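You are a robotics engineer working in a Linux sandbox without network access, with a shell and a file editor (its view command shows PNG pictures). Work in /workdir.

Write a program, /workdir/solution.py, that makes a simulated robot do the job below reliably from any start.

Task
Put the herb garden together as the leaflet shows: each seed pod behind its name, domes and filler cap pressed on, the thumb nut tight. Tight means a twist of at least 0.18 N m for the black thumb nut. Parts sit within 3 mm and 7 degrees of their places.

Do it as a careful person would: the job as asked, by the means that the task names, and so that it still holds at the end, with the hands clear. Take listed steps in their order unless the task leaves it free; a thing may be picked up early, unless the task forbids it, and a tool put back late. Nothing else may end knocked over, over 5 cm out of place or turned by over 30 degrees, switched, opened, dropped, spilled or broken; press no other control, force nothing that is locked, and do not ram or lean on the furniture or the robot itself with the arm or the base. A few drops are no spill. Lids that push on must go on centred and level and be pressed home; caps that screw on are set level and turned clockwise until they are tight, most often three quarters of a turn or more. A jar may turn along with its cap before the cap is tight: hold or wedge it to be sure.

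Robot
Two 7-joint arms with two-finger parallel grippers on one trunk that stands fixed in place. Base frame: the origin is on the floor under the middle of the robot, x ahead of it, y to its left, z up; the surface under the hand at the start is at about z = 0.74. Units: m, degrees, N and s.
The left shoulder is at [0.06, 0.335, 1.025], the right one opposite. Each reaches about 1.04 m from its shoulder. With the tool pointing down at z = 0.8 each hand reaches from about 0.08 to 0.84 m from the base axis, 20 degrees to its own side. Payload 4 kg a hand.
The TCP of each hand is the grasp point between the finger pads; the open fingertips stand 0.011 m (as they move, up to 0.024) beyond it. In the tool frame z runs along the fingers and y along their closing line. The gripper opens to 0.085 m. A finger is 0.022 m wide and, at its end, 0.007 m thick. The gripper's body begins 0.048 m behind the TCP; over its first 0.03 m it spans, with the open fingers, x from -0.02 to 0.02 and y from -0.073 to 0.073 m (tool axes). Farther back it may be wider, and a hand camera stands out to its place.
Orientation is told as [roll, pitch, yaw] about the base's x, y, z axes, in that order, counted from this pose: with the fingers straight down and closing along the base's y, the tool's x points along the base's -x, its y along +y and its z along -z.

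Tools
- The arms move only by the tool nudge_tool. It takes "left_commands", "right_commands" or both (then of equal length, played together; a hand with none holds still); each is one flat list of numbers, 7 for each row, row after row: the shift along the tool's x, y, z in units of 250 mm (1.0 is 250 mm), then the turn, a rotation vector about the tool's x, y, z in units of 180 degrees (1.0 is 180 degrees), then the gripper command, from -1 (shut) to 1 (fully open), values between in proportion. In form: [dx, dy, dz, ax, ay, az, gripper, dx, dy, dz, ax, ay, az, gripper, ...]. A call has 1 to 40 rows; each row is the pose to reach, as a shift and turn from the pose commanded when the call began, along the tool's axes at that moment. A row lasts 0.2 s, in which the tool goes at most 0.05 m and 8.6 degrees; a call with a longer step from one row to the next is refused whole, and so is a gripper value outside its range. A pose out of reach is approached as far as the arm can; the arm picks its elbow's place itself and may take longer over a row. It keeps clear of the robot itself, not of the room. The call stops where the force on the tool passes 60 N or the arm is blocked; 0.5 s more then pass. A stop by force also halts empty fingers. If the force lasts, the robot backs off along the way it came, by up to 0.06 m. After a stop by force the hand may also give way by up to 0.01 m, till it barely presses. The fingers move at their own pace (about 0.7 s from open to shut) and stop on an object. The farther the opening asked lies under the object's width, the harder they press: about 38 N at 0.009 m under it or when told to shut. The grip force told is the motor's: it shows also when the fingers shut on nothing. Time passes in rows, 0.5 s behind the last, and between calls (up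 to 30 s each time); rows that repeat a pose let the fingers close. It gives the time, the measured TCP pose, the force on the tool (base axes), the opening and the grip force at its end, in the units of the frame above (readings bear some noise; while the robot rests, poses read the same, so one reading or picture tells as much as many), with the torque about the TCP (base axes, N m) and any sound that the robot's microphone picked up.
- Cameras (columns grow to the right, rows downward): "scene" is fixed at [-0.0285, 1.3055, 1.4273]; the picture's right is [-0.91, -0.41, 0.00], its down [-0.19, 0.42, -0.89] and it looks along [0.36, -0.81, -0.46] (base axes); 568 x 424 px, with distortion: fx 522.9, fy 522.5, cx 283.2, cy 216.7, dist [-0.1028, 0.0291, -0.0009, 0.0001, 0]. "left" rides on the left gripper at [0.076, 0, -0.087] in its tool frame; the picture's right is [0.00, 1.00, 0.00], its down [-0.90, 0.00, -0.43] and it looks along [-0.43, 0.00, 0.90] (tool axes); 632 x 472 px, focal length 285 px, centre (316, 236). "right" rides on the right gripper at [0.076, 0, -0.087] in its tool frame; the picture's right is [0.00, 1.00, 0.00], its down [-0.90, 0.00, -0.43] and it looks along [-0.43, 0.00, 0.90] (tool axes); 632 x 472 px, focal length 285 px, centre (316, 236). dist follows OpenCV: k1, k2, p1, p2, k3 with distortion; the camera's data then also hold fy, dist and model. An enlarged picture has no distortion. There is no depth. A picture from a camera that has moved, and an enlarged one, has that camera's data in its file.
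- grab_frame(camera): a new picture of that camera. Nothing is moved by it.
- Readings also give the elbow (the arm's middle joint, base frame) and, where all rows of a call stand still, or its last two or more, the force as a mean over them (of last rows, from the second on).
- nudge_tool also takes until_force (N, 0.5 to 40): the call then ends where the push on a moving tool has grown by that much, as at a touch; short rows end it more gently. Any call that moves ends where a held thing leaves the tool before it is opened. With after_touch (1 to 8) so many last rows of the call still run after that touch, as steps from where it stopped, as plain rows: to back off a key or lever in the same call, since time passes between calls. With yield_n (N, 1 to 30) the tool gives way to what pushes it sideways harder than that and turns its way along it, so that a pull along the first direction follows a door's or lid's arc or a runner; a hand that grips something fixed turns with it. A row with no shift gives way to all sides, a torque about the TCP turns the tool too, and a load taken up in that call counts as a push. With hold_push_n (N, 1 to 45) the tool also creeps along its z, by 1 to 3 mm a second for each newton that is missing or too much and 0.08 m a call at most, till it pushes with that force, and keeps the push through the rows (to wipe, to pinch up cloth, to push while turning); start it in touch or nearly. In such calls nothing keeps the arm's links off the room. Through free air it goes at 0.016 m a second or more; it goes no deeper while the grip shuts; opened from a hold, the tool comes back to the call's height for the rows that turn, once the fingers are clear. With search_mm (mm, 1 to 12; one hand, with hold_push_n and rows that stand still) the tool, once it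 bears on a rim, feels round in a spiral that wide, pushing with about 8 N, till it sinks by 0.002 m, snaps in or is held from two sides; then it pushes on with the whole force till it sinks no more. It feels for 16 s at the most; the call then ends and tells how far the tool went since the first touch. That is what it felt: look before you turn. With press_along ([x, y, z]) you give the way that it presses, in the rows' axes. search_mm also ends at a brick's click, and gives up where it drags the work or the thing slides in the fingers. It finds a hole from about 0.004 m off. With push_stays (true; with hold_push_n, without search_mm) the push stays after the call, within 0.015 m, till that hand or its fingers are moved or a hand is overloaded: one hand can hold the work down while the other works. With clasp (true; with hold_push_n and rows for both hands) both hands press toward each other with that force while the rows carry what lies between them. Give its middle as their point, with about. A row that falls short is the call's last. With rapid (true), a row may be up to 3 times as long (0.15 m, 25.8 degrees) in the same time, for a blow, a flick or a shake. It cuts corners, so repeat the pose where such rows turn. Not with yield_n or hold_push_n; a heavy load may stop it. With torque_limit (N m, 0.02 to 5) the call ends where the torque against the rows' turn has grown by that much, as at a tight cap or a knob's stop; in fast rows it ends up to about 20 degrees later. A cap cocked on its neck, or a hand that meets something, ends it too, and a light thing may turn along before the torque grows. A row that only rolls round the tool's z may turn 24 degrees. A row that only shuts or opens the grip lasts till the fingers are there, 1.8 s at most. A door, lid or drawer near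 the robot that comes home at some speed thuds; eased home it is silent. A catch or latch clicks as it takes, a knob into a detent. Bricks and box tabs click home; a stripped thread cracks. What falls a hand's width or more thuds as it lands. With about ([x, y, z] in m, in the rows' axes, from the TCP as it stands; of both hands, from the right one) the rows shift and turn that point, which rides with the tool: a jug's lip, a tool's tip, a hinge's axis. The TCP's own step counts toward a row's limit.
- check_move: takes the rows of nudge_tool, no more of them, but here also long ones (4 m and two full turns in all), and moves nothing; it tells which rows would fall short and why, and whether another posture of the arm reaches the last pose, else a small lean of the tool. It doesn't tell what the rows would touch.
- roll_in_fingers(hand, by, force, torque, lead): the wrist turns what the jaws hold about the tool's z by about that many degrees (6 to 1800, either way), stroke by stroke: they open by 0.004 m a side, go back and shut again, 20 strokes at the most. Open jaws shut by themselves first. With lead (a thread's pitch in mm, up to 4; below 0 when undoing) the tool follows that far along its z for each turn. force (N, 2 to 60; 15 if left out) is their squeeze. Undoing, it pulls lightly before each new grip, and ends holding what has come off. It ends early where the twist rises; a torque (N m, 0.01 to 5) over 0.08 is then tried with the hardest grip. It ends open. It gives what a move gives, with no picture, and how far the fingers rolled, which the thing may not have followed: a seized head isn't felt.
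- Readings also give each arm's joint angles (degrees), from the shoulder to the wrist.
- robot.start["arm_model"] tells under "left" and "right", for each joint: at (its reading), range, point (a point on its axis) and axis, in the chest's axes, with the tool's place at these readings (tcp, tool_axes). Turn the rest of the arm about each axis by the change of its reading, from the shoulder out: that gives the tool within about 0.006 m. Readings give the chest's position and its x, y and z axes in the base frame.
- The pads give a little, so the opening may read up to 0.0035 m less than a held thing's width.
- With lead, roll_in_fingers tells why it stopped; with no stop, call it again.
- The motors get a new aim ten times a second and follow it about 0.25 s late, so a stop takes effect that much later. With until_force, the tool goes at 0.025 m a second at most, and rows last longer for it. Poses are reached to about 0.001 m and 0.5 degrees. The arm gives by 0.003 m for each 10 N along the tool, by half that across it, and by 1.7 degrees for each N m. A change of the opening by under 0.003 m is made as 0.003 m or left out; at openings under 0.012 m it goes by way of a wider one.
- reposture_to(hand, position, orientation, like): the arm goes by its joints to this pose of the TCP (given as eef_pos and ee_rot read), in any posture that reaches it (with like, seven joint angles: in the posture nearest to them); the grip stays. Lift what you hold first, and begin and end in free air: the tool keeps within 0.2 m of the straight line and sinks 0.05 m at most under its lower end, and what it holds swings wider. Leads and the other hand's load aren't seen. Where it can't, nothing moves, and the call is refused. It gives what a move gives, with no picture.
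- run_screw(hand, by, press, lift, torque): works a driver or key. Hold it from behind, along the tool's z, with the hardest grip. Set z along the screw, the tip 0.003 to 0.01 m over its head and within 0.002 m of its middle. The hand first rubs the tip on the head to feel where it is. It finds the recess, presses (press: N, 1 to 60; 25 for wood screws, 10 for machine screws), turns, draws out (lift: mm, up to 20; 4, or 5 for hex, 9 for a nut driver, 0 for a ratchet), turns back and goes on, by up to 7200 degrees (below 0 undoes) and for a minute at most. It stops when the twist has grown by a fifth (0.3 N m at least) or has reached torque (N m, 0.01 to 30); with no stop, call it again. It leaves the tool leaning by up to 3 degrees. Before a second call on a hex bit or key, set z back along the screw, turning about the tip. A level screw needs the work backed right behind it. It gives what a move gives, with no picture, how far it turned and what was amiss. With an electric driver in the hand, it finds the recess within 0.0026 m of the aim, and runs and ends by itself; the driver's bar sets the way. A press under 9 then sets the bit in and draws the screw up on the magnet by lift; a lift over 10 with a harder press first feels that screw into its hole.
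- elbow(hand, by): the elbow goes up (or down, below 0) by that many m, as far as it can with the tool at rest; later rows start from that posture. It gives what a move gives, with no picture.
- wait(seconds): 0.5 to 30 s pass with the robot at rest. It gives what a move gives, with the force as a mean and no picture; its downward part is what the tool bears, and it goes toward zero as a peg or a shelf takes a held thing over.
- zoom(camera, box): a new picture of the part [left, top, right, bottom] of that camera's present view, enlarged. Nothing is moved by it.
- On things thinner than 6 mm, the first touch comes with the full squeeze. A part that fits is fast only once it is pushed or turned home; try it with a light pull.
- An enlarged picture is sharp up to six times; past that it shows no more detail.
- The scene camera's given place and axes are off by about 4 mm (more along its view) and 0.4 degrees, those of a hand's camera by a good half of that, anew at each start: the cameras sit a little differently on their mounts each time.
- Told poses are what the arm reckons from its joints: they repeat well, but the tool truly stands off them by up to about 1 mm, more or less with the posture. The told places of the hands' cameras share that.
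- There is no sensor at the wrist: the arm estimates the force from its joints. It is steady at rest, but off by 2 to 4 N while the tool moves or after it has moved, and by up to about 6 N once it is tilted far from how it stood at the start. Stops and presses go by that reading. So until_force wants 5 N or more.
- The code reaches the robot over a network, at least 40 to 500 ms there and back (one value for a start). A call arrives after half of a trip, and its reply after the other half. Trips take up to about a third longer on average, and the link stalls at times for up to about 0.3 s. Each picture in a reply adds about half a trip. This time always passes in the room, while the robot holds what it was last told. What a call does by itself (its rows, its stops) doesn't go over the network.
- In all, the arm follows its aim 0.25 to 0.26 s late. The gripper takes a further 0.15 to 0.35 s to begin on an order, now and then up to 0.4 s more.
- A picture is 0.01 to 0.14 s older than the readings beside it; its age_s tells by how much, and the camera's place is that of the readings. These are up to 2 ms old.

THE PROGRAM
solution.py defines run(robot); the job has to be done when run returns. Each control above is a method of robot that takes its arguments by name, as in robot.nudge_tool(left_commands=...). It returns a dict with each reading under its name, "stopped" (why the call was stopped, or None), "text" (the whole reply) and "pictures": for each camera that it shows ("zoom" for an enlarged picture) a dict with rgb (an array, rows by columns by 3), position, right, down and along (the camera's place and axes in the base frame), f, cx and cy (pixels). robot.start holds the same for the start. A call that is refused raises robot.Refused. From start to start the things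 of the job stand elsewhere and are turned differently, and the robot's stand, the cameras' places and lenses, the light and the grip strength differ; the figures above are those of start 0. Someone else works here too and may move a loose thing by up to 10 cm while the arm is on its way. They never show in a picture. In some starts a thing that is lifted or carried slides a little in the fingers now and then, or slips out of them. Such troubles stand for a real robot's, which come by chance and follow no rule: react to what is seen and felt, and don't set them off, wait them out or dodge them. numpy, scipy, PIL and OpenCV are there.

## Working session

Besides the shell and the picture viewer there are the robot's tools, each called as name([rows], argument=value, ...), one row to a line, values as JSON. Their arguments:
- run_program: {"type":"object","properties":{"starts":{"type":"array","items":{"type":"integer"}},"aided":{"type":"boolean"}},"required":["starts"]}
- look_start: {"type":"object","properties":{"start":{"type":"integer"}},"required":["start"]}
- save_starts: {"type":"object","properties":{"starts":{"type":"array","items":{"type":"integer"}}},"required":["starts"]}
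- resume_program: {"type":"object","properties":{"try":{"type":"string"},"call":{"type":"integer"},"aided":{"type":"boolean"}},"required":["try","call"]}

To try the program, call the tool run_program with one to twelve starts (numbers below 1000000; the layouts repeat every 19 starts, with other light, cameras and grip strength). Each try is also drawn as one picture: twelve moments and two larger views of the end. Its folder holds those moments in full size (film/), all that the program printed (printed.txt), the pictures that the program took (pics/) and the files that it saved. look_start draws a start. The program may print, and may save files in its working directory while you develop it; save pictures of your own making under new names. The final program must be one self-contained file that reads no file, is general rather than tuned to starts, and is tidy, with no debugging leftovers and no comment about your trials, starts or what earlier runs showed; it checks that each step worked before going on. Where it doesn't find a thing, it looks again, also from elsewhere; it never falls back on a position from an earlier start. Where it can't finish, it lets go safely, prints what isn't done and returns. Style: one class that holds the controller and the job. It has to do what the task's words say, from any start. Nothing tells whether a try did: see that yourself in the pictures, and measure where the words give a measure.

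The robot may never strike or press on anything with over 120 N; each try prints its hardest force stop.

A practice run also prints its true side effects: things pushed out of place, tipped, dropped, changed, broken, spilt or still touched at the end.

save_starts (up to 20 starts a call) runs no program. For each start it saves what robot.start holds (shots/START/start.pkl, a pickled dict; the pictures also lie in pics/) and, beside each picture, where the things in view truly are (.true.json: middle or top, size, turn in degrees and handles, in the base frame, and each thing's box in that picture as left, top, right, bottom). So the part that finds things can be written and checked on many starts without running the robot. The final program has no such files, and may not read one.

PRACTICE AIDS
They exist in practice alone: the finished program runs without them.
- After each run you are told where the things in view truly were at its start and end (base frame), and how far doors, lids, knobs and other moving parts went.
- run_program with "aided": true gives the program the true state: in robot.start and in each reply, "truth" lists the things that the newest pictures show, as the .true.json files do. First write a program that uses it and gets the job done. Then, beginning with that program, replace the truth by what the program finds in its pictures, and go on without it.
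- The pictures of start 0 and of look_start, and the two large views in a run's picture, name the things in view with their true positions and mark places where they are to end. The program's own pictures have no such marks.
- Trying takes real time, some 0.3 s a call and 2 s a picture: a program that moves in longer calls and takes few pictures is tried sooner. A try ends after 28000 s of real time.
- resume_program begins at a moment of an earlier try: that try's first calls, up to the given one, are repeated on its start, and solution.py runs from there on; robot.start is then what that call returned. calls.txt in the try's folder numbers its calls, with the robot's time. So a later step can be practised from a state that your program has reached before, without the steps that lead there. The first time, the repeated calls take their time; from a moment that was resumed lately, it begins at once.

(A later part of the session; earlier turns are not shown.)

```bash
cd /workdir; sed -n 1,330p src/e_job.py
```

```text
    # ---------------------------------------------------------------- planning

    def grasp(self, part, turn, lean):
        """The tool's pose that holds a part, with the jaws at this turn and leaning about their line."""
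        grip = GRIPS[part.kind]
        tip = self.fingertip(grip.width)
        if not self.tipped(part.pose):
            angle = np.radians(lean)
            bite = (grip.pinch[2] - grip.tip - 11 * abs(np.sin(angle))) / np.cos(angle)
            return part.pose @ self.tool_pose(*grip.pinch, 0, lean, turn) @ self.frame(z=bite - tip)
        pose = part.pose @ self.tool_pose(0, 0, max(grip.pinch[2] - 8, 13), 0, lean, turn) @ self.frame(z=5 - tip)
        floor = self.apply(part.pose, self.skin(part.kind))[:, 2].min()
        return self.shifted(pose, z=max(0, floor + 2 - self.bottom(pose, self.hand_boxes(grip.width)[:1])))

    def awkwardness(self, hand, pose, climb):
        return self.strain(hand, pose) + self.strain(hand, self.shifted(pose, z=climb))

    def crowding(self, cloud, pose, gaps, margin=2.5):
        """How tight a pose is for the hand. The margin allows for a grip that turns out otherwise than planned."""
        room = min(self.room(cloud, pose, self.hand_boxes(gap), margin - 2) for gap in gaps)
        room = min(room, self.bottom(pose, self.hand_boxes(0)[10:]) - TABLE - 10)
        return np.inf if room < 1 + margin else 30 / room - 1

    def plan_put(self, hand, hold, place, swing, cloud):
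        """The cost and turn of the best way to set a held part into a place, with the jaws level."""
        on_stud = place.kind == 'nut' and place.base
        if on_stud and hold[2, 2] > -.995:
            return np.inf, None
        width, options = GRIPS[place.kind].width, []
        for turn in place.turns:
            pose = self.seat(place, turn) @ np.linalg.inv(hold)
            if abs(pose[2, 1]) < .13:
                options.append((self.awkwardness(hand, pose, place.entry + 15)
                                + abs(self.swing(hand, pose) - (300 if on_stud else swing)) / 90, turn, pose))
        best = np.inf, None
        for cost, turn, pose in sorted(options, key=lambda option: option[0]):
            if cost < best[0]:
                cost += self.crowding(cloud, pose, (width, width + RELEASE), 0 if self.held[hand] else 2.5)
                best = min(best, (cost, turn), key=lambda option: option[0])
        return best

    def plan_pick(self, part, place, cloud):
        """The best hand, turn, lean and opening to take a part with for a place, or None.

        A part that is to be tipped by a quarter turn is best held so that the hand leans half of it at either end.
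        """
        grip, ideal = GRIPS[part.kind], 45 * (self.tipped(part.pose) + self.tipped(place.pose))
        leans = dict.fromkeys(side * ideal + lean for lean in LEANS for side in (1, -1))
        turns = [turn for turn in grip.turns if abs((part.pose @ self.frame(yaw=turn))[2, 1]) < .13]
        options = []
        for turn, lean in product(turns, leans):
            pose = self.grasp(part, turn, lean)
            for hand in HANDS:
                cost = (self.awkwardness(hand, pose, 50) + abs(abs(lean) - ideal) / 5 + (hand != self.working)
                        + abs(self.swing(hand, pose) - self.swing(hand, self.tool(hand))) / 120
                        + 8 * (part.kind == 'hood' and turn != grip.turns[0]))
                options.append(Record(hand=hand, turn=turn, lean=lean, pose=pose, cost=cost, place=place))
        best, hopeless = Record(cost=np.inf), set()
        for option in sorted(options, key=lambda option: option.cost):
            if option.cost >= best.cost:
                break
            family = option.hand, option.lean, part.kind in ROUND or option.turn
            if family in hopeless:
                continue
            crowding, option.opening = min(
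                (self.crowding(cloud, option.pose, (grip.width, grip.width + spare)) + extra, grip.width + spare)
                for spare, extra in ((16, 0), (9, 2)))
            option.cost += crowding
            if option.cost < best.cost:
                cost, _ = self.plan_put(option.hand, np.linalg.inv(option.pose) @ part.pose, place,
                                        self.swing(option.hand, option.pose), cloud)
                if cost == np.inf:
                    hopeless.add(family)
                option.cost += cost
                best = min(best, option, key=lambda option: option.cost)
        return best if best.cost < np.inf else None

    def plan(self, part, place):
        """The plan to take a part to its place or, if one grip won't do, a stage nearer to it; or None.

        A fallen part is first stood up. Where that can't be done at once, it is laid down so that it can.
        """
        cloud, tipped = self.obstacles(part), self.tipped(part.pose)
        direct = not tipped and self.plan_pick(part, place, cloud)
        if direct:
            return direct
        standing = self.standing_places(part)

        def set_upright(thing):
            return next(filter(None, (self.plan_pick(thing, spot, cloud) for spot in standing)), None)

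        plan = tipped < 2 and set_upright(part)
        if plan or not tipped:
            return plan
        options = []
        for spot in self.lying_places(part):
            plan = self.plan_pick(part, spot, cloud)
            sequel = plan and set_upright(spot)
            if sequel:
                options.append((plan.cost + sequel.cost, plan))
        return min(options, key=lambda option: option[0], default=(0, None))[1]

    def seat(self, place, turn):
        base = place.base.pose if place.base else np.eye(4)
        if place.kind == 'nut' and place.base:
            return self.frame(*self.apply(base, place.pose[:3, 3]), yaw=turn)
        return base @ place.pose @ self.frame(yaw=turn)

    def free_spots(self, part, stances):
        """Places on the mat where a part has room in one of these stances; those that both hands reach first."""
        things, skin = KDTree(self.obstacles(part)[:, :2]), self.skin(part.kind)[::7]
        spots = np.array([spot for spot in product(range(280, 700, 20), range(-500, 501, 20))
                          if cv2.pointPolygonTest(self.mat, spot, True) > 50], float)
        far = np.max([np.linalg.norm(spots - shoulder[:2], axis=1) for shoulder in SHOULDERS.values()], axis=0)
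        handy = -np.maximum(far - 660, 0) / 2 - abs(spots[:, 0] - 480) / 20
        options = []
        for stance in stances:
            foot = spots[:, None] + self.apply(stance, skin)[:, :2]
            free = np.minimum(things.query(foot, distance_upper_bound=70)[0].min(axis=1), 70)
            inside = foot[..., 0].min(axis=1) - self.mat[:, 0].min()
            worth = free + handy + 50 * np.minimum(np.minimum(free, inside) - 15, 0)
            for _ in range(3):
                best = worth.argmax()
                options.append((worth[best], self.shifted(stance, *spots[best], TABLE)))
                worth[np.linalg.norm(spots - spots[best], axis=1) < 100] = -np.inf
        return [Record(kind=part.kind, base=None, pose=pose, entry=20,
                       turns=(0,) if part.kind in LARGE else GRIPS[part.kind].turns)
                for _, pose in sorted(options, key=lambda option: -option[0])]

    def standing_places(self, part):
        """Where to put a part down upright, or to change the grip on it."""
        turns = range(0, 360, 30) if part.kind in LARGE else (0,)
        places = self.free_spots(part, [self.frame(yaw=turn) for turn in turns])[:18]
        if part.kind == 'post':
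            places.insert(0, Record(kind='post', base=None, pose=self.shifted(self.part('holder').pose, z=HOLDER_FLOOR),
                                    entry=HOLDER_TOP - HOLDER_FLOOR, turns=GRIPS['post'].turns))
        return places

    def lying_places(self, part):
        lying = self.lying(part.kind)
        return self.free_spots(part, [self.frame(yaw=turn) @ lying for turn in (70, 110, 180, 250, 290)])

    # ---------------------------------------------------------------- handling

    def approach(self, part, place):
        """Brings a hand's open fingers just over a part; returns the plan for it, or None if it has moved."""
        if part.upset:
            hand = HANDS[int(part.pose[1, 3] < 0)]
            self.relocate(part, list(islice(self.views_of(hand, part), 2)))
        plan = self.plan(part, place)
        if plan is None:
            self.make_room(part)
            return None
        hand, by_head = plan.hand, part.kind == 'post' and not self.tipped(part.pose)
        lookout = self.shifted(plan.pose, z=45) @ self.frame(-50 * by_head)
        self.travel(hand, self.above(hand, lookout, plan.opening), plan.opening)
        for allowed in (6, 3):
            before = part.pose
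            if by_head:
                if not self.locate_top(hand, part):
                    self.forget(part)
                    raise self.Setback('the post is no longer where it was')
            else:
                view = self.look(hand)
                if not self.locate(part, view):
                    part.upset = self.tipped(part.pose) > 0
                    if not part.upset:
                        self.relocate(part, [view])
                    return None
            if np.linalg.norm(part.pose[:3, 3] - before[:3, 3]) > allowed:
                return None
            if allowed == 6:
                plan.pose = self.grasp(part, plan.turn, plan.lean)
                low = self.bottom(plan.pose, self.hand_boxes(plan.opening))
                self.descend(hand, self.shifted(plan.pose, z=self.top(part) + 8 - low))
        return plan

    def make_room(self, part):
        """Moves aside a small loose part that stands in the way of the fingers."""
        tree = KDTree(self.apply(part.pose, self.skin(part.kind)))
        near = [(tree.query(self.apply(other.pose, self.skin(other.kind)))[0].min(), other) for other in self.parts
                if other.kind in ROUND and not other.place and other is not part]
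        for distance, other in sorted(near, key=lambda option: option[0]):
            spot = self.standing_places(other)[0]
            if distance < 60 and self.plan(other, spot):
                hand, spot = self.pick(other, spot)
                self.insert(hand, spot)
                self.release(hand, spot)
                return
        raise self.Setback(f'no hand can get at the {part.kind}')

    def pick(self, part, place):
        """Takes a part for a place. Returns the hand and the place it can bring the part to."""
        plan = next(filter(None, (self.approach(part, place) for _ in range(7))), None)
        if plan is None:
            raise self.Setback(f'the {part.kind} could not be measured')
        hand, grip = plan.hand, GRIPS[part.kind]
        if self.lower(hand, plan.pose) > 2.5 and self.lower(hand, plan.pose) > 2.5:
            raise self.Setback(f'the fingers met something on their way round the {part.kind}')
        self.grip(hand, grip.width - grip.squeeze)
        if not -4 < self.gap(hand) - grip.width < 2.5 or self.state[hand + '_grip_force'] < 5:
            self.grip(hand, plan.opening)
            raise self.Setback(f'the fingers did not get hold of the {part.kind}')
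        hold = np.linalg.inv(self.tool(hand)) @ part.pose
        hold[1, 3] -= self.apply(hold, grip.pinch)[1]
        origin = Record(kind=part.kind, base=None, pose=part.pose, entry=HOLDER_TOP, turns=(0,))
        self.held[hand] = Record(part=part, pose=hold, gap=self.gap(hand), origin=origin)
        return hand, plan.place

    def descend(self, hand, goal):
        """Goes across at the present height, then down to the goal."""
        start = self.tool(hand)
        corner = self.within_reach(hand, self.shifted(goal, z=max(0, start[2, 3] - goal[2, 3])))
        path = self.line(hand, start, corner, 25)
        if np.linalg.norm(corner[:2, 3] - start[:2, 3]) > 10:
            path.append(corner)
        self.follow(hand, path + [self.within_reach(hand, pose) for pose in self.line(hand, corner, goal, 18)])

    def aim(self, hand, place):
        """Measures the held part and its place from close by; returns the tool's pose that seats it."""
        hold = self.held[hand]
        for _ in range(4):
            _, turn = self.plan_put(hand, hold.pose, place, self.swing(hand, self.tool(hand)), self.obstacles())
            if turn is None:
                raise self.Setback(f'the {place.kind} cannot be brought to its place as it is held')
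            planned = self.seat(place, turn) @ np.linalg.inv(hold.pose)
            aside, height = {'deck': (45, 150), 'hood': (45, 10), 'nut': (70, 10)}.get(place.kind, (50, 10))
            lookout = self.shifted(planned, z=place.entry + height) @ self.frame(-aside)
            self.travel(hand, self.above(hand, lookout, self.gap(hand)))
            view = self.look(hand)
            self.locate_held(hand, view)
            if place.base and not self.locate_trough(view, by_deck=place.on == 'deck'):
                self.relocate_trough(self.overview(HANDS[hand == 'left'], SURVEY_SPOTS[:2] + OTHER_SPOTS[1:2]))
                continue
            if place.base and place.on in ('post', 'hood') and not self.locate_top(hand, place.base):
                continue
            hold.seat = self.seat(place, turn)
            goal = hold.seat @ np.linalg.inv(hold.pose)
            if np.linalg.norm(goal[:3, 3] - planned[:3, 3]) < 10:
                return goal
        raise self.Setback(f'the place of the {place.kind} could not be measured')

    def heights(self, hand):
        """How high the held part stands over its seat: at both ends of the deck, at the middle of other parts."""
        hold = self.held[hand]
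        ends = np.outer((-1, 1), (DECK_END * (hold.part.kind == 'deck'), 0, 0))
        return (self.apply(self.tool(hand) @ hold.pose, ends) - self.apply(hold.seat, ends))[:, 2]

    def insert(self, hand, place):
        """Brings the held part into its place, feeling for the way if it catches on a rim.

        The hood would swing in the fingers under that push, so it is lifted and aimed anew instead.
        A deck with one end in is slid toward that end, which lets the other one past the rim.
        """
        leeway = max(min(place.entry / 2, 4), place.entry / 4)
        for _ in range(4):
            goal = self.shifted(self.aim(hand, place), z=-2)
            self.travel(hand, self.shifted(goal, z=place.entry + 18))
            self.move(hand, self.shifted(goal, z=place.entry + 9))
            self.lower(hand, goal)
            self.log('heights', self.heights(hand).round(1)) #DEV
            if self.heights(hand).min() > leeway and place.kind != 'hood':
                self.push(hand, 10, 2, search_mm=4)
                self.lower(hand, self.shifted(self.tool(hand), z=(goal - self.tool(hand))[2, 3]))
                self.log('heights', self.heights(hand).round(1), 'after search') #DEV
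            heights = self.heights(hand)
            if abs(heights.min()) <= leeway and np.ptp(heights) > 2.5:
                toward = np.sign(heights[0] - heights[1]) * self.held[hand].seat[:2, 0]
                self.move(hand, self.shifted(self.tool(hand), *4 * toward), 2)
                self.lower(hand, self.shifted(self.tool(hand), z=(goal - self.tool(hand))[2, 3]))
                self.log('heights', self.heights(hand).round(1), 'after slide') #DEV
            if self.heights(hand).max() <= leeway:
                return
        raise self.Setback(f'the {place.kind} did not go into its place')

    def release(self, hand, place):
        """Opens the fingers round the held part, which now stands at this place."""
        hold, self.held[hand] = self.held[hand], None
        hold.part.pose = self.shifted(hold.seat, *(self.tool(hand) @ hold.pose - hold.seat)[:2, 3])
        if place.base:
            hold.part.place, place.part = place, hold.part
            self.settle()
        else:
            hold.part.upset = place.kind in ROUND
        self.grip(hand, GRIPS[place.kind].width + RELEASE)

    def reach_over(self, hand, point, opening):
        """Brings the fingertips, pointing down and at this opening, over a point; returns the pose that touches it."""
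        yaw = self.heading(-self.tool(hand)[:3, 0])
        touch = self.tool_pose(*point + (0, 0, self.fingertip(opening)), yaw=yaw)
        over = self.shifted(touch, z=20)
        if np.linalg.norm((touch - self.tool(hand))[:2, 3]) < 25:
            self.move(hand, self.shifted(self.tool(hand), z=(over - self.tool(hand))[2, 3]))
        else:
            self.travel(hand, self.above(hand, over, max(opening, self.gap(hand))))
        self.grip(hand, opening)
        self.descend(hand, self.shifted(touch, z=10))
        return touch

    def press_home(self, place):
        """Presses on top of a part with the shut fingers till it snaps in."""
        hand, part = place.hand, place.part
        for _ in range(3):
            touch = self.reach_over(hand, np.r_[part.pose[:2, 3], self.top(part)], 0)
            if self.lower(hand, self.shifted(touch, z=-4)) < 14:
                self.push(hand, 45, 12)
            if self.snaps > place.snaps:
                return
            self.inspect(hand, part)
        print(f'The {part.kind} was pressed and is seen in its place, but no snap was heard.')

    def draw_near(self, hand):
        """Slides the trough, by the handle of the deck in it, to where the hands reach all its places."""
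        trough = self.part('trough')
        needs = [('right', (*hole, 170)) for hole in PLANT_HOLES]
        needs += [('left', (*FILLER_HOLE, 170)), ('left', (*DIPSTICK_HOLE, 190)), ('left', (0, SOCKET_Y, 260))]
        cloud = self.obstacles(trough)
        boxes = np.array([[body.corners.min(axis=0), body.corners.max(axis=0)] for body in self.shapes['trough']])

        def shortfall(shift):
            """How far places lie beyond both hands, and beyond the hand on their parts' side."""
            both = usual = 0
            for side, spot in needs:
                pose = self.tool_pose(*self.apply(trough.pose, spot) + (*shift, 0))
                excess = {arm: np.linalg.norm(self.wrist(arm, pose)) - FARTHEST for arm in HANDS}
                both, usual = max(both, min(excess.values()) + 25), max(usual, excess[side] + 15)
            return 20 * both + 3 * usual

        def room(shift):
            """The way left to other things, or till the trough juts out too far over the mat's edge."""
```

```bash
cd /workdir; sed -n 330,580p src/e_job.py; cat src/z_dev.py src/x_run.py src/x_state.py
```

```text
            """The way left to other things, or till the trough juts out too far over the mat's edge."""
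            pose = self.shifted(trough.pose, *shift)
            feet = self.apply(pose, list(product(*boxes[0].T)))[:, :2].tolist()
            inside = min(cv2.pointPolygonTest(self.mat, foot, True) for foot in feet)
            return min(self.room(cloud, pose, boxes), inside + 25)

        shifts = np.array(list(product(range(0, -280, -10), range(-180, 181, 10))), float)
        costs = [shortfall(shift) + np.linalg.norm(shift) for shift in shifts]
        least, best = min(room((0, 0)) - 1, 12), (np.inf, None)
        for cost, shift in sorted(zip(costs, shifts), key=lambda option: option[0]):
            if cost < best[0] and room(shift) > least:
                cost += 4 * max(0, least + 13 - room(shift))
                if cost < best[0] and all(room(shift * share) > least for share in np.linspace(0, 1, 8)):
                    best = cost, shift
        if best[1].any():
            trough.pose = self.shifted(trough.pose, *best[1])
            self.move(hand, self.shifted(self.tool(hand), *best[1]), 10)

    def turn(self, hand, angle, opening, sink=0., step=24., **options):
        count = int(np.ceil(abs(angle) / step))
        rows = [((0, 0, sink * share), (0, 0, angle * share), opening) for share in np.arange(1, count + 1) / count]
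        return self.nudge(hand, rows, **options)

    def twist(self, hand, angle, squeeze, **options):
        """Grips the nut on its stud and turns it on."""
        width = GRIPS['nut'].width
        self.grip(hand, width - squeeze)
        if abs(self.gap(hand) - width) > 2:
            raise self.Setback('the fingers lost hold of the nut')
        self.turn(hand, angle, width - squeeze, **options)

    def resists(self, hand):
        """Twists the nut on with the hardest grip and tells if it took a tight nut's twist.

        The arm's own reckoning of the torque drifts, so the twist is what drops away as the fingers open.
        """
        self.twist(hand, 20, 12, step=4)
        torque = self.state[hand + '_wrist_torque'][2]
        self.grip(hand, NUT_OPENING)
        return torque - self.state[hand + '_wrist_torque'][2] > TIGHT

    def resists_again(self, hand):
        self.turn(hand, -20, NUT_OPENING)
        return self.resists(hand)

    def straddle(self, hand, nut):
        """Brings the open fingers round the nut on its stud."""
        touch = self.reach_over(hand, self.apply(nut.pose, (0, 0, 24)), NUT_OPENING)
        if self.lower(hand, self.shifted(touch, z=-18)) > 5:
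            raise self.Setback('the fingers met something on their way round the nut')

    def tighten(self, place):
        """Runs the nut down the stud with a light grip, then tightens it.

        The later strokes end where the twist rises: fingers that slip on round a seated nut drag the garden along.
        """
        hand, nut, free_strokes = place.hand, place.part, FREE_STROKES
        if np.linalg.norm((self.tool(hand) - nut.pose)[:2, 3]) > 25:
            self.inspect(hand, nut)
            self.straddle(hand, nut)
            free_strokes = 0
        level = nut.pose[2, 3] + 3.5 + self.fingertip(GRIPS['nut'].width)
        for stroke in range(26):
            self.grip(hand, NUT_OPENING)
            self.turn(hand, self.swing(hand, self.tool(hand)) - 330, NUT_OPENING, min(self.tool(hand)[2, 3] - level, 2))
            if stroke < free_strokes:
                self.twist(hand, 260, 4)
            else:
                self.twist(hand, 260, 4, torque_limit=.18)
                if self.resists(hand) and self.resists_again(hand):
                    return
        raise self.Setback('the nut did not get tight')

    def retighten(self, place):
        """Gives the seated nut one more twist and makes sure that it takes it."""
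        self.straddle(place.hand, place.part)
        if not any(self.resists_again(place.hand) for _ in range(4)):
            raise self.Setback('the nut did not get tight')

    def straighten(self, hood, nut):
        """Turns the hood back in line with the trough, as the nut drags it round by its play.

        That in turn eases the nut a little, so it gets another twist.
        """
        plan, grip = self.plan_pick(hood, hood.place, self.obstacles(hood)), GRIPS['hood']
        if plan is None:
            raise self.Setback('no hand can get at the hood')
        hand = plan.hand
        for attempt in range(3):
            self.travel(hand, self.above(hand, self.shifted(plan.pose, z=90), plan.opening), plan.opening)
            pose, askew = self.locate_hood(hood, self.look(hand))
            self.spy(hand) #DEV
            if abs(askew) < (1.7, 1.7, 3.5)[attempt]:
                return
            goal = self.grasp(Record(kind='hood', pose=pose), plan.turn, plan.lean)
            self.descend(hand, self.shifted(goal, z=25))
            if self.lower(hand, goal) > 2.5:
                raise self.Setback('the fingers met something on their way round the hood')
            self.grip(hand, grip.width - grip.squeeze)
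            axis = self.frame(*self.apply(pose, (0, HUB_Y, 0)))
            turns = np.linspace(0, NUT_DRAG - askew - np.sign(askew) * (POST_TWIST + attempt), 6)[1:]
            self.follow(hand, [axis @ self.frame(yaw=turn) @ np.linalg.inv(axis) @ self.tool(hand) for turn in turns])
            self.grip(hand, plan.opening)
            self.retighten(nut.place)
        raise self.Setback('the hood stays askew')

    def bring(self, place):
        """Fetches a part and sets it into its place, by way of the table if one grip won't do."""
        for _ in range(5):
            loose = [part for part in self.parts if part.kind == place.kind and not part.place]
            if not loose:
                raise self.Setback(f'no {place.kind} was found')
            hand, goal = self.pick(min(loose, key=lambda part: (not self.tipped(part.pose), part.pose[0, 3])), place)
            place.hand, place.snaps = hand, self.snaps
            self.insert(hand, goal)
            if goal is place:
                break
            self.release(hand, goal)
        else:
            raise self.Setback(f'no hand can bring the {place.kind} to its place')
        if place.kind == 'deck':
            self.draw_near(hand)
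        elif place.kind in SNAP_ON and self.snaps == place.snaps:
            self.push(hand, 22)
        elif place.kind == 'nut':
            self.turn(hand, self.swing(hand, self.tool(hand)) - 45, self.opening[hand], step=20, hold_push_n=5)
            place.pose = self.frame(0, HUB_Y, HUB_TOP)
        self.release(hand, place)

    def install(self, place):
        """Does one step of the leaflet, or what is left of it."""
        place.base = self.part(place.on)
        if not place.part:
            self.bring(place)
        if place.kind in SNAP_ON and self.snaps == place.snaps:
            self.press_home(place)
        elif place.kind == 'nut':
            self.tighten(place)
        self.inspect(place.hand, place.part)
        if place.kind == 'nut':
            self.straighten(place.base, place.part)

    def inspect(self, hand, part):
        """Makes sure that a part sits in its place, with a look from the side if one from above leaves doubt."""
        if np.linalg.norm((self.tool(hand) - part.pose)[:2, 3]) < 60:
            self.rise(hand, 45)
            if self.is_seated(part, self.look(hand)):
                return
        if not any(self.is_seated(part, view) for view in self.views_of(hand, part)):
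            self.forget(part)
            raise self.Setback(f'the {part.kind} is not seen in its place')

    # ---------------------------------------------------------------- the job

    def read_labels(self, views):
        """The herb that each plant hole is labelled with."""
        deck, votes = self.part('deck'), np.zeros((len(PLANT_HOLES), len(HERBS)))
        for (row, (x, _)), view in product(enumerate(PLANT_HOLES), views):
            spots = [(x + dx, LABEL_Y + dy, DECK_TOP) for dx, dy in product(range(-22, 23, 4), (-5, 0, 5))]
            classes = self.classes_at(view, self.project(view, self.apply(deck.pose, spots)))
            votes[row] += [np.count_nonzero(classes & colour) for colour in HERBS.values()]
        return [list(HERBS)[column] for column in linear_sum_assignment(-votes)[1]]

    def places(self, herbs):
        """The leaflet's steps, in its order. `entry` is how deep a part goes in once it meets its place."""
        def place(kind, base, x, y, z, entry, turns=ANY_TURN):
            return Record(kind=kind, on=base, base=None, part=None, pose=self.frame(x, y, z), entry=entry, turns=turns)

        return [
            place('deck', 'trough', 0, 0, DECK_FOOT, 8, (0,)),
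            *[place('basket', 'deck', *hole, DECK_TOP - 40, 40) for hole in PLANT_HOLES],
            *[place(herb, 'deck', *hole, DECK_TOP - 24, 40) for herb, hole in zip(herbs, PLANT_HOLES)],
            *[place('dome', 'deck', *hole, DECK_TOP + 9, 7) for hole in PLANT_HOLES],
            place('cap', 'deck', *FILLER_HOLE, DECK_TOP - 8, 8),
            place('dipstick', 'deck', *DIPSTICK_HOLE, DECK_TOP - 50.5, 50),
            place('post', 'trough', 0, SOCKET_Y, POST_FOOT, RIM - POST_FOOT, (0, 90, 180, 270)),
            place('hood', 'post', 0, -HUB_Y, SHOULDER, STUD_TOP - SHOULDER, (0,)),
            place('nut', 'hood', 0, HUB_Y, HUB_TOP + 6, 5)]

    def set_down(self, hand):
        """Puts what a hand holds on the mat, upright if that can be done, or back where it was taken."""
        hold, cloud = self.held[hand], self.obstacles()
        places = self.standing_places(hold.part) + ([] if hold.part.kind in LARGE else self.lying_places(hold.part))
        within_reach = (place for place in places if self.plan_put(hand, hold.pose, place, 180, cloud)[1] is not None)
        for place in (*islice(within_reach, 2), hold.origin):
            try:
                self.insert(hand, place)
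                return self.release(hand, place)
            except self.Setback:
                if place is hold.origin or not self.held[hand]:
                    raise

    def let_go(self):
        """Sets down what a hand holds and lifts the working hand clear."""
        for hand in HANDS:
            if self.held[hand]:
                self.set_down(hand)
        if self.working:
            self.grip(self.working, min(self.gap(self.working) + RELEASE, WIDEST))
            self.rise(self.working, 30)

    def recover(self):
        """Frees the hands after a setback, makes sure of the loose things and looks for those that are missing."""
        self.let_go()
        views = self.overview('right', SURVEY_SPOTS) + self.overview('left', SURVEY_SPOTS)
        self.review(views)
        self.complete(views, KIT, upset=True)

    def persist(self, task, remedy):
        """Runs a task, and again after the remedy whenever it meets with a setback."""
        for attempt in range(1, ATTEMPTS + 1):
            try:
                if attempt > 1:
                    remedy()
                return task()
            except self.Setback as setback:
                if attempt == ATTEMPTS:
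                    raise
                print(f'Trying again, as {setback}.')

    def run(self):
        done = 0
        self.steps = self.places(HERBS)
        try:
            self.steps = self.places(self.read_labels(self.persist(self.survey, lambda: None)))
            for place in self.steps:
                self.persist(lambda: self.install(place), self.recover)
                done += 1
        except self.Setback as setback:
            print(f'Giving up, as {setback}. Not done:', ', '.join(place.kind for place in self.steps[done:]))
        else:
            print('The herb garden is put together.')
        try:
            self.persist(self.withdraw, lambda: None)
        except self.Setback as setback:
            print(f'The hands could not be cleared, as {setback}.')

    def withdraw(self):
        if any(self.held.values()):
            self.let_go()
        if self.working:
            self.park(self.working)


def run(robot):
    HerbGarden(robot).run()


import pickle, time, traceback, warnings; warnings.simplefilter('ignore')
class Dev(HerbGarden):
    n=0
    def __init__(s,robot):
        s.logf=open('log.txt','w'); s.T0=time.time(); s.truths={}; s.tag=''; s.ncall=0
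        super().__init__(robot)
    def log(s,*a): print(f"{s.state['t']:.0f} c{s.ncall}",*a,file=s.logf,flush=True)
    def call(s,control,**kw):
        s.ncall+=1
        try: r=super().call(control,**kw)
        except s.Setback as e: s.log('REFUSED',e); raise
        heard=[l for l in r['text'].split('\n') if l.startswith('heard')]
        if control=='nudge_tool':
            h='left' if 'left_commands' in kw else 'right'; o={k:v for k,v in kw.items() if 'commands' not in k and k!='press_along'}
            s.log('  .',h[0],len(kw[h+'_commands'])//7,o or '',(np.array(r[h+'_eef_pos'])*1000).round(1).tolist(),r[h+'_ee_rot'],'F',r[h+'_ft_force'],'Tz',r[h+'_wrist_torque'][2],'g',round(r[h+'_finger_gap']*1000,1),r[h+'_grip_force'],'q7',r[h+'_joint angles'][6],(r['stopped'] or '')[:110],heard or '')
        return r
    def make_view(s,hand,picture):
        v=super().make_view(hand,picture); v.n=s.n
        d=dict(picture); d['jpg']=cv2.imencode('.png',d.pop('rgb'))[1]
        hold=s.held[hand]
        pickle.dump(dict(hand=hand,picture=d,state={k:x for k,x in s.state.items() if k not in('pictures','arm_model')},mount=s.mount,tag=s.tag,mat=dict(s.mat_colour),
            parts=[(p.kind,p.pose,bool(p.place)) for p in s.parts],hold=hold and (hold.part.kind,hold.pose)),open(f'v{s.n:03d}.pkl','wb'))
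        s.log('view',s.n,hand,s.tag); s.n+=1
        return v
    def spy(s,hand):
        T={t['name'].split()[-1]:t for t in s.state.get('truth',[])}
        s.log('SPY',*[f"{k}{[round(x*1000) for x in T[k]['centre']]} y{T[k]['yaw']} t{T[k]['tilt']}" for k in('trough','post','hood','nut') if k in T])
def ps(p): return np.r_[p[:3,3],Rotation.from_matrix(p[:3,:3]).as_euler('xyz',degrees=True)].round(1).tolist()
def wrap(name,show=lambda s,a,r:''):
    f=getattr(HerbGarden,name)
    def w(s,*a,**k):
        old,s.tag=s.tag,name; t=time.time()
        try: r=f(s,*a,**k)
        except Exception as e: s.log(name,'RAISED',repr(e)[:150]); raise
        finally: s.tag=old
        s.log(name,show(s,a,r),f'({time.time()-t:.0f}s)'); return r
    setattr(Dev,name,w)
def tru(s,part):
    c=[t for t in s.state.get('truth',[]) if part.kind in t['name']]
    if not c: return ''
    top=np.vstack([b.corners for b in s.shapes[part.kind]]); mid=s.apply(part.pose,(top.max(0)+top.min(0))/2)
    t=min(c,key=lambda t:np.linalg.norm(np.array(t['centre'])*1000-mid))
    return f"err{(mid-np.array(t['centre'])*1000).round(1).tolist()} yaw{t['yaw']} tilt{t['tilt']}"
wrap('survey',lambda s,a,r:([(p.kind,ps(p.pose)) for p in s.parts],s.missing(),{h:ps(m) for h,m in s.mount.items()}))
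wrap('plan',lambda s,a,r:(a[0].kind,r and (r.hand,r.turn,r.lean,r.opening,round(float(r.cost),1),'' if r.place.base else (s.tipped(r.place.pose),ps(r.place.pose)[:3]))))
wrap('locate',lambda s,a,r:(a[0].kind,bool(r),s.scores,ps(a[0].pose),tru(s,a[0])))
wrap('relocate',lambda s,a,r:(a[0].kind,s.tipped(a[0].pose),ps(a[0].pose),tru(s,a[0])))
wrap('locate_held',lambda s,a,r:(ps(s.held[a[0]].pose),tru(s,s.held[a[0]].part)))
wrap('locate_top',lambda s,a,r:(a[1].kind,r,s.scores,ps(a[1].pose),tru(s,a[1])))
wrap('locate_trough',lambda s,a,r:(r,s.scores,ps(s.part('trough').pose),tru(s,s.part('trough'))))
wrap('relocate_trough',lambda s,a,r:(s.scores,ps(s.part('trough').pose),tru(s,s.part('trough'))))
wrap('is_seated',lambda s,a,r:(a[0].kind,bool(r),s.scores.tolist(),tru(s,a[0])))
wrap('locate_hood',lambda s,a,r:(round(float(r[1]),1),s.scores.tolist()))
wrap('resists',lambda s,a,r:r)
wrap('recover',lambda s,a,r:(s.missing(),[(p.kind,ps(p.pose),tru(s,p)) for p in s.parts if not p.place and(s.tipped(p.pose) or p.upset or p.pose[2,3]>750)]))
wrap('install',lambda s,a,r:a[0].kind+' ================')
for n in('make_room','let_go','inspect','pick','aim','insert','draw_near','tighten','press_home','straighten','retighten'): wrap(n)
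def run(robot):
    g=Dev(robot)
    try: g.run()
    except Exception:
        g.log(traceback.format_exc()); print(traceback.format_exc()[-150:])
STATE={'hand': 'left', 'parts': [('deck', [[-0.9726, -0.2326, -0.0, 531.8332], [0.2326, -0.9726, -0.0, -11.2112], [-0.0, -0.0, 1.0, 804.0], [0.0, 0.0, 0.0, 1.0]], True), ('trough', [[-0.9726, -0.2326, -0.0, 531.8332], [0.2326, -0.9726, -0.0, -11.2112], [-0.0, -0.0, 1.0, 740.0], [0.0, 0.0, 0.0, 1.0]], False), ('leaflet', [[0.158, 0.9874, -0.0, 813.0331], [-0.9874, 0.158, -0.0, 286.0016], [-0.0, 0.0, 1.0, 740.0], [0.0, 0.0, 0.0, 1.0]], False), ('hood', [[-0.973, -0.2307, -0.0046, 524.7029], [0.2306, -0.973, 0.0041, -39.459], [-0.0055, 0.003, 1.0, 920.0212], [0.0, 0.0, 0.0, 1.0]], True), ('holder', [[0.004, 1.0, -0.0, 669.4223], [-1.0, 0.004, -0.0, 194.6247], [-0.0, 0.0, 1.0, 740.0], [0.0, 0.0, 0.0, 1.0]], False), ('post', [[-0.9726, -0.2325, -0.0, 513.6926], [0.2325, -0.9726, -0.0, -87.5081], [-0.0, -0.0, 1.0, 770.0], [0.0, 0.0, 0.0, 1.0]], True), ('basil', [[-0.9726, -0.2326, -0.0, 646.4897], [0.2326, -0.9726, -0.0, -30.506], [-0.0, -0.0, 1.0, 786.0], [0.0, 0.0, 0.0, 1.0]], True), ('chive', [[-0.9726, -0.2326, -0.0, 582.6885], [0.2326, -0.9726, -0.0, -15.2494], [-0.0, -0.0, 1.0, 786.0], [0.0, 0.0, 0.0, 1.0]], True), ('dill', [[-0.9726, -0.2326, -0.0, 484.6525], [0.2326, -0.9726, -0.0, 8.1937], [-0.0, -0.0, 1.0, 786.0], [0.0, 0.0, 0.0, 1.0]], True), ('thyme', [[-0.9726, -0.2326, -0.0, 420.8512], [0.2326, -0.9726, -0.0, 23.4503], [-0.0, -0.0, 1.0, 786.0], [0.0, 0.0, 0.0, 1.0]], True), ('basket', [[-0.9726, -0.2326, -0.0, 582.6885], [0.2326, -0.9726, -0.0, -15.2494], [-0.0, -0.0, 1.0, 770.0], [0.0, 0.0, 0.0, 1.0]], True), ('basket', [[-0.9726, -0.2326, -0.0, 646.4897], [0.2326, -0.9726, -0.0, -30.506], [-0.0, -0.0, 1.0, 770.0], [0.0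, 0.0, 0.0, 1.0]], True), ('basket', [[-0.9726, -0.2326, -0.0, 484.6525], [0.2326, -0.9726, -0.0, 8.1937], [-0.0, -0.0, 1.0, 770.0], [0.0, 0.0, 0.0, 1.0]], True), ('basket', [[-0.9726, -0.2326, -0.0, 420.8512], [0.2326, -0.9726, -0.0, 23.4503], [-0.0, -0.0, 1.0, 770.0], [0.0, 0.0, 0.0, 1.0]], True), ('dome', [[-0.9726, -0.2326, -0.0, 582.6885], [0.2326, -0.9726, -0.0, -15.2494], [-0.0, -0.0, 1.0, 819.0], [0.0, 0.0, 0.0, 1.0]], True), ('dome', [[-0.9726, -0.2326, -0.0, 484.6525], [0.2326, -0.9726, -0.0, 8.1937], [-0.0, -0.0, 1.0, 819.0], [0.0, 0.0, 0.0, 1.0]], True), ('dome', [[-0.9726, -0.2326, -0.0, 646.4897], [0.2326, -0.9726, -0.0, -30.506], [-0.0, -0.0, 1.0, 819.0], [0.0, 0.0, 0.0, 1.0]], True), ('dome', [[-0.9726, -0.2326, -0.0, 420.8512], [0.2326, -0.9726, -0.0, 23.4503], [-0.0, -0.0, 1.0, 819.0], [0.0, 0.0, 0.0, 1.0]], True), ('cap', [[-0.9726, -0.2326, -0.0, 443.1784], [0.2326, -0.9726, -0.0, -25.0728], [-0.0, -0.0, 1.0, 802.0], [0.0, 0.0, 0.0, 1.0]], True), ('dipstick', [[-0.9726, -0.2326, -0.0, 604.1847], [0.2326, -0.9726, -0.0, -65.5274], [-0.0, -0.0, 1.0, 759.5], [0.0, 0.0, 0.0, 1.0]], True), ('nut', [[-0.973, -0.2307, -0.0046, 514.0004], [0.2306, -0.973, 0.0041, -84.1359], [-0.0055, 0.003, 1.0, 940.1566], [0.0, 0.0, 0.0, 1.0]], True)], 'mount': {'left': [[0.999989, 0.001575, -0.004413, -0.498248], [-0.001572, 0.999999, 0.000501, -0.441308], [0.004413, -0.000494, 0.99999, -6.126469], [0.0, 0.0, 0.0, 1.0]], 'right': [[0.999994, 0.001066, -0.003389, 1.384828], [-0.001074, 0.999997, -0.002167, -2.204689], [0.003387, 0.00217, 0.999992, 3.143804], [0.0, 0.0, 0.0, 1.0]]}, 'mat': {'left': [4.893074035644531, 5.001194953918457, 4.697141170501709], 'right': [4.701315879821777, 4.779552459716797, 4.496319770812988]}}
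def restore(s):
    s.parts=[Record(kind=k,pose=np.array(p),place=None,upset=False,seated=pl) for k,p,pl in STATE['parts']]
    s.mount={h:np.array(m) for h,m in STATE['mount'].items()}; s.mat_colour={h:np.array(m) for h,m in STATE['mat'].items()}
    s.steps=s.places(HERBS); s.working=STATE['hand']; s.mat=np.float32([(300,-600),(900,-600),(900,600),(300,600)])
    for pl in s.steps:
        pl.base=s.part(pl.on); want=pl.base.pose@pl.pose; pl.hand=s.working; pl.snaps=-1
        c=[p for p in s.parts if p.kind==pl.kind and p.seated and not p.place]
        if c:
            p=min(c,key=lambda p:np.linalg.norm((p.pose-want)[:3,3])); p.place=pl; pl.part=p; pl.pose=np.linalg.inv(pl.base.pose)@p.pose
    pics={h:s.call('grab_frame',camera=h)['pictures'][h] for h in HANDS}; s.robot.start['pictures']=pics
    s.opening={h:s.gap(h) for h in HANDS}
```

```bash
cd /workdir; cat src/c_find.py
```

```text
    # ---------------------------------------------------------------- finding things

    def look(self, hand, at=None, field=None):
        """A new view from a hand's camera, enlarged round a point if a field width is given."""
        if field is None:
            return self.make_view(hand, self.call('grab_frame', camera=hand)['pictures'][hand])
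        wide = self.robot.start['pictures'][hand]
        size = np.array(wide['rgb'].shape[1::-1])
        camera = Record(pose=self.tool(hand) @ CAMERA, focal=wide['f'], centre=size / 2)
        distance = np.linalg.norm(at - camera.pose[:3, 3])
        half = size / 2 * np.clip(field * camera.focal / distance / size[1], 1 / 5, 1)
        middle = np.clip(self.project(camera, np.asarray(at)), half, size - half)
        box = [int(round(edge)) for edge in (*(middle - half), *(middle + half))]
        return self.make_view(hand, self.call('zoom', camera=hand, box=box)['pictures']['zoom'])

    def stances(self, kind, area, upset):
        """Groups of poses in which a thing may rest, each with its area. After an upset it may have fallen."""
        turns = range(0, 360, 5) if kind in LARGE else (0,)
        groups = [] if kind == 'post' else [[self.frame(yaw=turn) for turn in turns]]
        floors = [(TABLE, area)]
        if upset and kind not in LARGE:
            lying = self.lying(kind)
            groups.append([self.frame(yaw=turn) @ lying for turn in range(0, 360, 10 if kind in ROUND else 4)])
            groups += [[self.inverted(kind)]] * (kind in ROUND)
            if self.steps[0].part:
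                top = self.apply(self.steps[0].part.pose, self.shapes['deck'][0].corners)
                floors.append((top[:, 2].max(), cv2.convexHull(np.float32(top[:, :2]))[:, 0]))
        return [([self.shifted(pose, z=level) for pose in group], area) for group in groups for level, area in floors]

    def looks(self, kind):
        return self.shapes['fallen post' if kind == 'post' else kind]

    def weigh(self, kind, pose, views):
        """The fit of a loose thing to the views, with the `likeness` of its colours; None if it isn't there."""
        shape, lying = self.looks(kind), self.tipped(pose) == 1
        slack, reach = (((10, 10, 3, 0, 0, 5), 14) if kind in LARGE else
                        ((8, 8, 0, 0, 0, 8), 8) if lying else ((4, 4, 0, 0, 0, 0), 6))
        fits = [(self.fit(shape, pose, [view], slack, reach), view) for view in views]
        weights = np.array([result.shown ** 2 for result, _ in fits])
        scores = [result.shown and self.likeness(shape, result.pose, view) for result, view in fits]
        likeness = max(weights * scores) if kind == 'post' else weights @ scores / (weights.sum() + .05)
        if likeness <= .3:
            return None
        result = self.fit(shape, pose, views, np.multiply(slack, (1, 1, 0, 1, 1, 1)), reach)
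        result.likeness = likeness
        return result

    def find(self, kind, views, area, upset=False):
        """The pose of the most likely thing of a kind within a polygon, or None.

        A fallen part has much the same colours in any stance, so its edges decide between them.
        """
        found = [self.weigh(kind, pose, views) for stances, area in self.stances(kind, area, upset)
                 for pose in self.proposals(self.looks(kind), stances, views, area, 7 if kind in LARGE else 4)]
        if upset and kind not in LARGE:
            ranks = [(fit.likeness * fit.sharp * fit.count ** .2, fit.pose) for fit in found
                     if fit and fit.likeness * fit.match > .3]
        else:
            ranks = [(fit.likeness, fit.pose) for fit in found if fit]
        return max(ranks, key=lambda rank: rank[0], default=(0, None))[1]

    @staticmethod
    def around(part):
        """The area within which someone may have moved a part."""
        return part.pose[:2, 3] + 130 * np.array([(-1, -1), (1, -1), (1, 1), (-1, 1)])

    def missing(self):
        known = [part.kind for part in self.parts]
        return [kind for kind, count in KIT.items() for _ in range(count - known.count(kind))]

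    def take_stock(self, views, kinds, upset):
        """Adds the things of these kinds that the views show to the known parts."""
        views = [self.without(view, self.parts, by_colour=True) for view in views]
        for kind in kinds:
            pose = self.find(kind, views, self.mat, upset)
            if pose is None and kind == 'post' and 'holder' not in self.missing():
                pose = self.shifted(self.part('holder').pose, z=HOLDER_FLOOR)
            if pose is not None:
                self.parts.append(Record(kind=kind, pose=pose, place=None, upset=upset and kind in ROUND))
                views = [self.without(view, self.parts[-1:], by_colour=True) for view in views]

    def overview(self, hand, spots):
        """Views from high over these (x, y to the hand's own side, lean), for either hand."""
        views = []
        for x, y, lean in spots:
            spot = np.array([x, y * np.sign(SHOULDERS[hand][1]), TABLE + 360])
            yaw = self.heading(spot - SHOULDERS[hand]) + 180
            self.travel(hand, self.within_reach(hand, self.tool_pose(*spot, 0, lean, yaw)), WIDEST)
            views.append(self.look(hand))
        return views

    def views_of(self, hand, part):
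        """Views of a part from above and close by, each from another side."""
        for swing, height in ((180, 70), (90, 110), (270, 110)):
            spot = np.r_[part.pose[:2, 3], self.top(part) + height]
            pose = self.tool_pose(*spot, yaw=self.heading(spot - SHOULDERS[hand]) + swing) @ self.frame(-30)
            self.travel(hand, self.above(hand, pose, WIDEST), WIDEST)
            yield self.look(hand)

    def survey(self):
        """Finds everything on the table and calibrates both cameras on the way."""
        self.parts, self.mount = [], {hand: np.eye(4) for hand in HANDS}
        views = [self.look(hand) for hand in HANDS]
        views += self.overview('right', SURVEY_SPOTS) + self.overview('left', SURVEY_SPOTS)
        self.mat = self.find_mat(views)
        self.complete(views, (*LARGE, 'post'))
        for hand in HANDS:
            views += self.calibrate(hand)
        for view in views:
            view.pose = view.told @ self.mount[view.hand]
        for part in self.parts:
            if part.kind != 'post':
                part.pose = self.fit(self.shapes[part.kind], part.pose, views, (5, 5, 0, 0, 0, 3)).pose
        self.part('post').pose = self.shifted(self.part('holder').pose, z=HOLDER_FLOOR)
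        self.complete(views, KIT)
        return views

    def complete(self, views, kinds, upset=False):
        """Looks for what is missing of these kinds, from other places too if need be."""
        for hand, spots in ((None, ()), *product(HANDS, (OTHER_SPOTS,))):
            wanted = [kind for kind in self.missing() if kind in kinds]
            if wanted:
                views += self.overview(hand, spots)
                self.take_stock(views, wanted, upset)

    def calibrate(self, hand):
        """Finds how the camera sits on the hand from views of the deck at two turns and heights."""
        deck = self.part('deck')
        probes = np.array(list(product((-100, 100), (-50, 50), (DECK_TOP,))), float)
        views, sights = [], []
        for yaw, height in ((180, 380), (180, 190), (0, 190)):
            pose = self.tool_pose(*deck.pose[:2, 3], TABLE + height, yaw=yaw)
            self.travel(hand, self.within_reach(hand, pose @ self.frame(-76 + height / 8, 0, 87)), WIDEST)
            views.append(self.look(hand))
            result = self.fit(self.shapes['deck'], deck.pose, views[-1:], (9, 9, 4, .5, .5, 3), 10)
            if result.match < .7:
                raise self.Setback('the deck was not seen well enough to calibrate on')
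            sights.append(self.apply(np.linalg.inv(views[-1].pose) @ result.pose, probes))

        def misfit(x):
            truth = self.apply(deck.pose @ self.frame(x[6], x[7], yaw=x[8]), probes)
            errors = [self.apply(view.told @ self.frame(*x[:6]), sight) - truth
                      for view, sight in zip(views, sights)]
            return np.r_[np.ravel(np.array(errors) * (1, 1, .5)) / .6, x[:3] / 2.5, x[3:6] / .25]

        solution = least_squares(misfit, np.zeros(9))
        self.log('calib', np.abs(solution.fun).max().round(1)) #DEV
        if abs(solution.fun).max() > 4.5:
            raise self.Setback('the views of the deck do not agree')
        self.mount[hand] = self.frame(*solution.x[:6])
        return views

    def part(self, kind):
        for part in self.parts:
            if part.kind == kind:
                return part
        raise self.Setback(f'no {kind} was found')

    def forget(self, part):
        self.parts = [other for other in self.parts if other is not part]
        if part.place:
            part.place.part = None

    def load(self, hand):
        """What a hand holds, where it is now: a list of one part or none."""
        hold = self.held[hand]
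        return [Record(kind=hold.part.kind, pose=self.tool(hand) @ hold.pose)] if hold else []

    def settle(self):
        """Lets the seated parts follow what they sit on."""
        for place in self.steps:
            if place.part:
                place.part.pose = place.base.pose @ place.pose

    def locate(self, part, view):
        """Measures a loose part in a close view; False if it is not where it was thought to be."""
        shape = self.looks(part.kind)
        view = self.without(view, [other for other in self.parts if other is not part and other.kind != 'post'], True)
        turn = 4 if part.kind in LARGE else 8 * (self.tipped(part.pose) == 1)
        result = self.fit(shape, part.pose, [view], (8, 8, 0, 0, 0, turn), 7)
        found = result.shown > .2 and result.match > max(.5, 1.05 - self.likeness(shape, result.pose, view))
        self.scores = np.round([result.match, result.shown, self.likeness(shape, result.pose, view)], 2).tolist() #DEV
        if found:
            part.pose = result.pose
        return found

    def locate_top(self, hand, part):
        """Measures the head of the post or the hub of the hood in an enlarged view; False if it isn't there."""
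        shape, slack, step, pivot = {
            'post': ('post head', (2, 2, 0, 0, 0, 1.5), 2, (0, 0, SHOULDER + HUB_TOP / 2)),
            'hood': ('hub', (3, 3, 1, 2, 2, 2), 4, (0, HUB_Y, HUB_TOP))}[part.kind]
        view = self.without(self.look(hand, self.apply(part.pose, pivot), 70), self.load(hand))
        result = self.fit_around(self.shapes[shape], part.pose, view, slack, 8, step, pivot)
        self.scores = round(float(result.sharp), 2), int(result.count) #DEV
        if result.sharp < .45 or result.count < 30:
            return False
        part.pose = result.pose
        if part.place:
            part.place.pose = np.linalg.inv(part.place.base.pose) @ part.pose
            self.settle()
        return True

    def relocate(self, part, views):
        """Looks near by for a loose part that has gone from its place, or whose stance is in doubt."""
        self.forget(part)
        views = [self.without(view, self.parts, by_colour=True) for view in views]
        pose = self.find(part.kind, views, self.around(part), part.upset)
        if pose is None:
            raise self.Setback(f'the {part.kind} is no longer where it was')
        part.pose, part.upset = pose, False
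        self.parts.append(part)

    def locate_trough(self, view, by_deck):
        """Measures the trough, by its own outline or that of the deck in it; False if it has been moved away."""
        trough = self.part('trough')
        seated = [part for part in self.parts if part.place and part.kind != 'deck']
        view = self.without(view, seated + self.load(view.hand))
        shape, offset = self.shapes['seated deck' if by_deck else 'trough'], self.frame(z=DECK_FOOT * by_deck)
        for spread, step in ((0, 6), (21, 7)):
            result = self.fit_around(shape, trough.pose @ offset, view, (6, 6, 0, 0, 0, 2), spread, step)
            if result.match > .8:
                break
        self.scores = round(float(result.match), 2), int(result.count), spread #DEV
        moved = np.linalg.norm((result.pose - trough.pose @ offset)[:3, 3]) > 4
        if result.match < (.7 if moved else .55) or result.count < 20:
            return False
        trough.pose = result.pose @ np.linalg.inv(offset)
        self.settle()
        return True

    def relocate_trough(self, views):
        """Finds the trough in views from above, wherever it stands now."""
        trough, shape = self.part('trough'), self.shapes['trough']
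        result = self.fit(shape, trough.pose, views, (6, 6, 0, 0, 0, 2))
        self.scores = round(float(result.match), 2) #DEV
        if result.match < .7:
            loose = [part for part in self.parts if part is not trough and not part.place and part.kind != 'deck']
            pose = self.find('trough', [self.without(view, loose, True) for view in views], self.around(trough))
            if pose is not None:
                result = max(result, self.fit(shape, pose, views, (6, 6, 0, 0, 0, 2)), key=lambda result: result.match)
        trough.pose = result.pose
        self.settle()

    def review(self, views):
        """Measures the known things anew in views from above, and forgets those that are gone."""
        self.relocate_trough(views)
        for part in [part for part in self.parts if not part.place and part.kind not in ('trough', 'post')]:
            others = [other for other in self.parts if other is not part and other.kind != 'post']
            result = self.weigh(part.kind, part.pose, [self.without(view, others, True) for view in views])
            if result and result.match > .5:
                part.pose = result.pose
            else:
                self.forget(part)

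    def locate_held(self, hand, view):
        """Measures how the part sits in the fingers now: it may have slid down, and a long one may have swung."""
        hold = self.held[hand]
        kind, pose = hold.part.kind, view.tool @ hold.pose
        about = self.shifted(view.tool, *self.apply(pose, GRIPS[kind].pinch) - view.tool[:3, 3])
        best, best_score = pose, .35
        for swing, slide in product((0,) if kind in ROUND else sorted(range(-24, 25, 3), key=abs), (0, 4, 8, 12)):
            guess = self.shifted(about @ self.frame(pitch=swing) @ np.linalg.inv(about) @ pose, z=-slide)
            slack = .7, .5, 1.5 if slide else .3, .2, 1.2 if swing else .3, .3
            handicap = .1 * (slide > 0) + .25 * (swing != 0) + (slide + abs(swing)) / 400
            if best_score < 1 - handicap:
                result = self.fit(self.shapes[kind], guess, [view], slack, 3, about)
                score = result.match - handicap - np.linalg.norm(result.pose[:2, 3] - guess[:2, 3]) ** 2 / 60
                if score > best_score:
                    best, best_score = result.pose, score
        self.scores = best_score #DEV
        hold.pose, hold.part.pose = np.linalg.inv(view.tool) @ best, best

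    def is_seated(self, part, view):
        """Whether a view shows a part in its place. Putting it in may have shifted the trough."""
        if part.kind == 'deck':
            result = self.fit_around(self.shapes['seated deck'], part.pose, view, (6, 6, 0, 0, 0, 3), 21, 7)
            pose = result.pose @ np.linalg.inv(part.place.pose)
            trough = self.fit(self.shapes['trough'], pose, [view], (4, 4, 0, 0, 0, 1))
            self.scores = np.round([result.match, trough.match, np.linalg.norm((trough.pose - pose)[:3, 3])], 2) #DEV
            if min(result.match - .7, trough.match - .5) < 0 or np.linalg.norm((trough.pose - pose)[:3, 3]) > 4:
                return False
            self.part('trough').pose = pose
            self.settle()
            return True
        self.locate_trough(view, by_deck=part.place.on == 'deck')
        shape = self.shapes['seated ' + part.kind]
        slack, reach, pivot = (((2, 2, 1.5, 3, 1, 3), 7, (0, HUB_Y, HUB_TOP)) if part.kind == 'hood' else
                               ((1, 1, 3, 0, 0, 3 * (part.kind == 'post')), 5, (0, 0, 0)))
        result = self.fit(shape, part.pose, [view], slack, reach, part.pose @ self.frame(*pivot))
        off = np.linalg.norm(self.apply(result.pose, pivot) - self.apply(part.pose, pivot))
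        self.scores = np.round([result.match, off, self.likeness(shape, result.pose, view)], 2) #DEV
        return (result.match > .65 and off < max(5.5, part.place.entry / 4)
                and self.likeness(shape, result.pose, view) >= 0)

    def locate_hood(self, hood, view):
        """The pose of the hood on its post, and how far it is turned against the trough."""
        view = self.without(view, [self.part('nut')])
        hub = hood.pose @ self.frame(0, HUB_Y, HUB_TOP)
        guesses = [hub @ self.frame(yaw=yaw) @ np.linalg.inv(hub) @ hood.pose for yaw in (0, -2, -4, 2)]
        seen = max((self.fit(self.shapes['hood'], guess, [view], (3, 3, 1, 1, 1, 3), 6, hub) for guess in guesses),
                   key=lambda result: result.match)
        view = self.without(view, [Record(kind='hood', pose=seen.pose)])
        under = self.fit(self.shapes['trough'], self.part('trough').pose, [view], (6, 6, 0, 0, 0, 2))
        self.scores = np.round([seen.match, under.match], 2) #DEV
        if min(seen.match, under.match) < .45:
            raise self.Setback('the hood was not seen well')
        return seen.pose, self.heading((np.linalg.inv(under.pose) @ seen.pose)[:3, 0])
```

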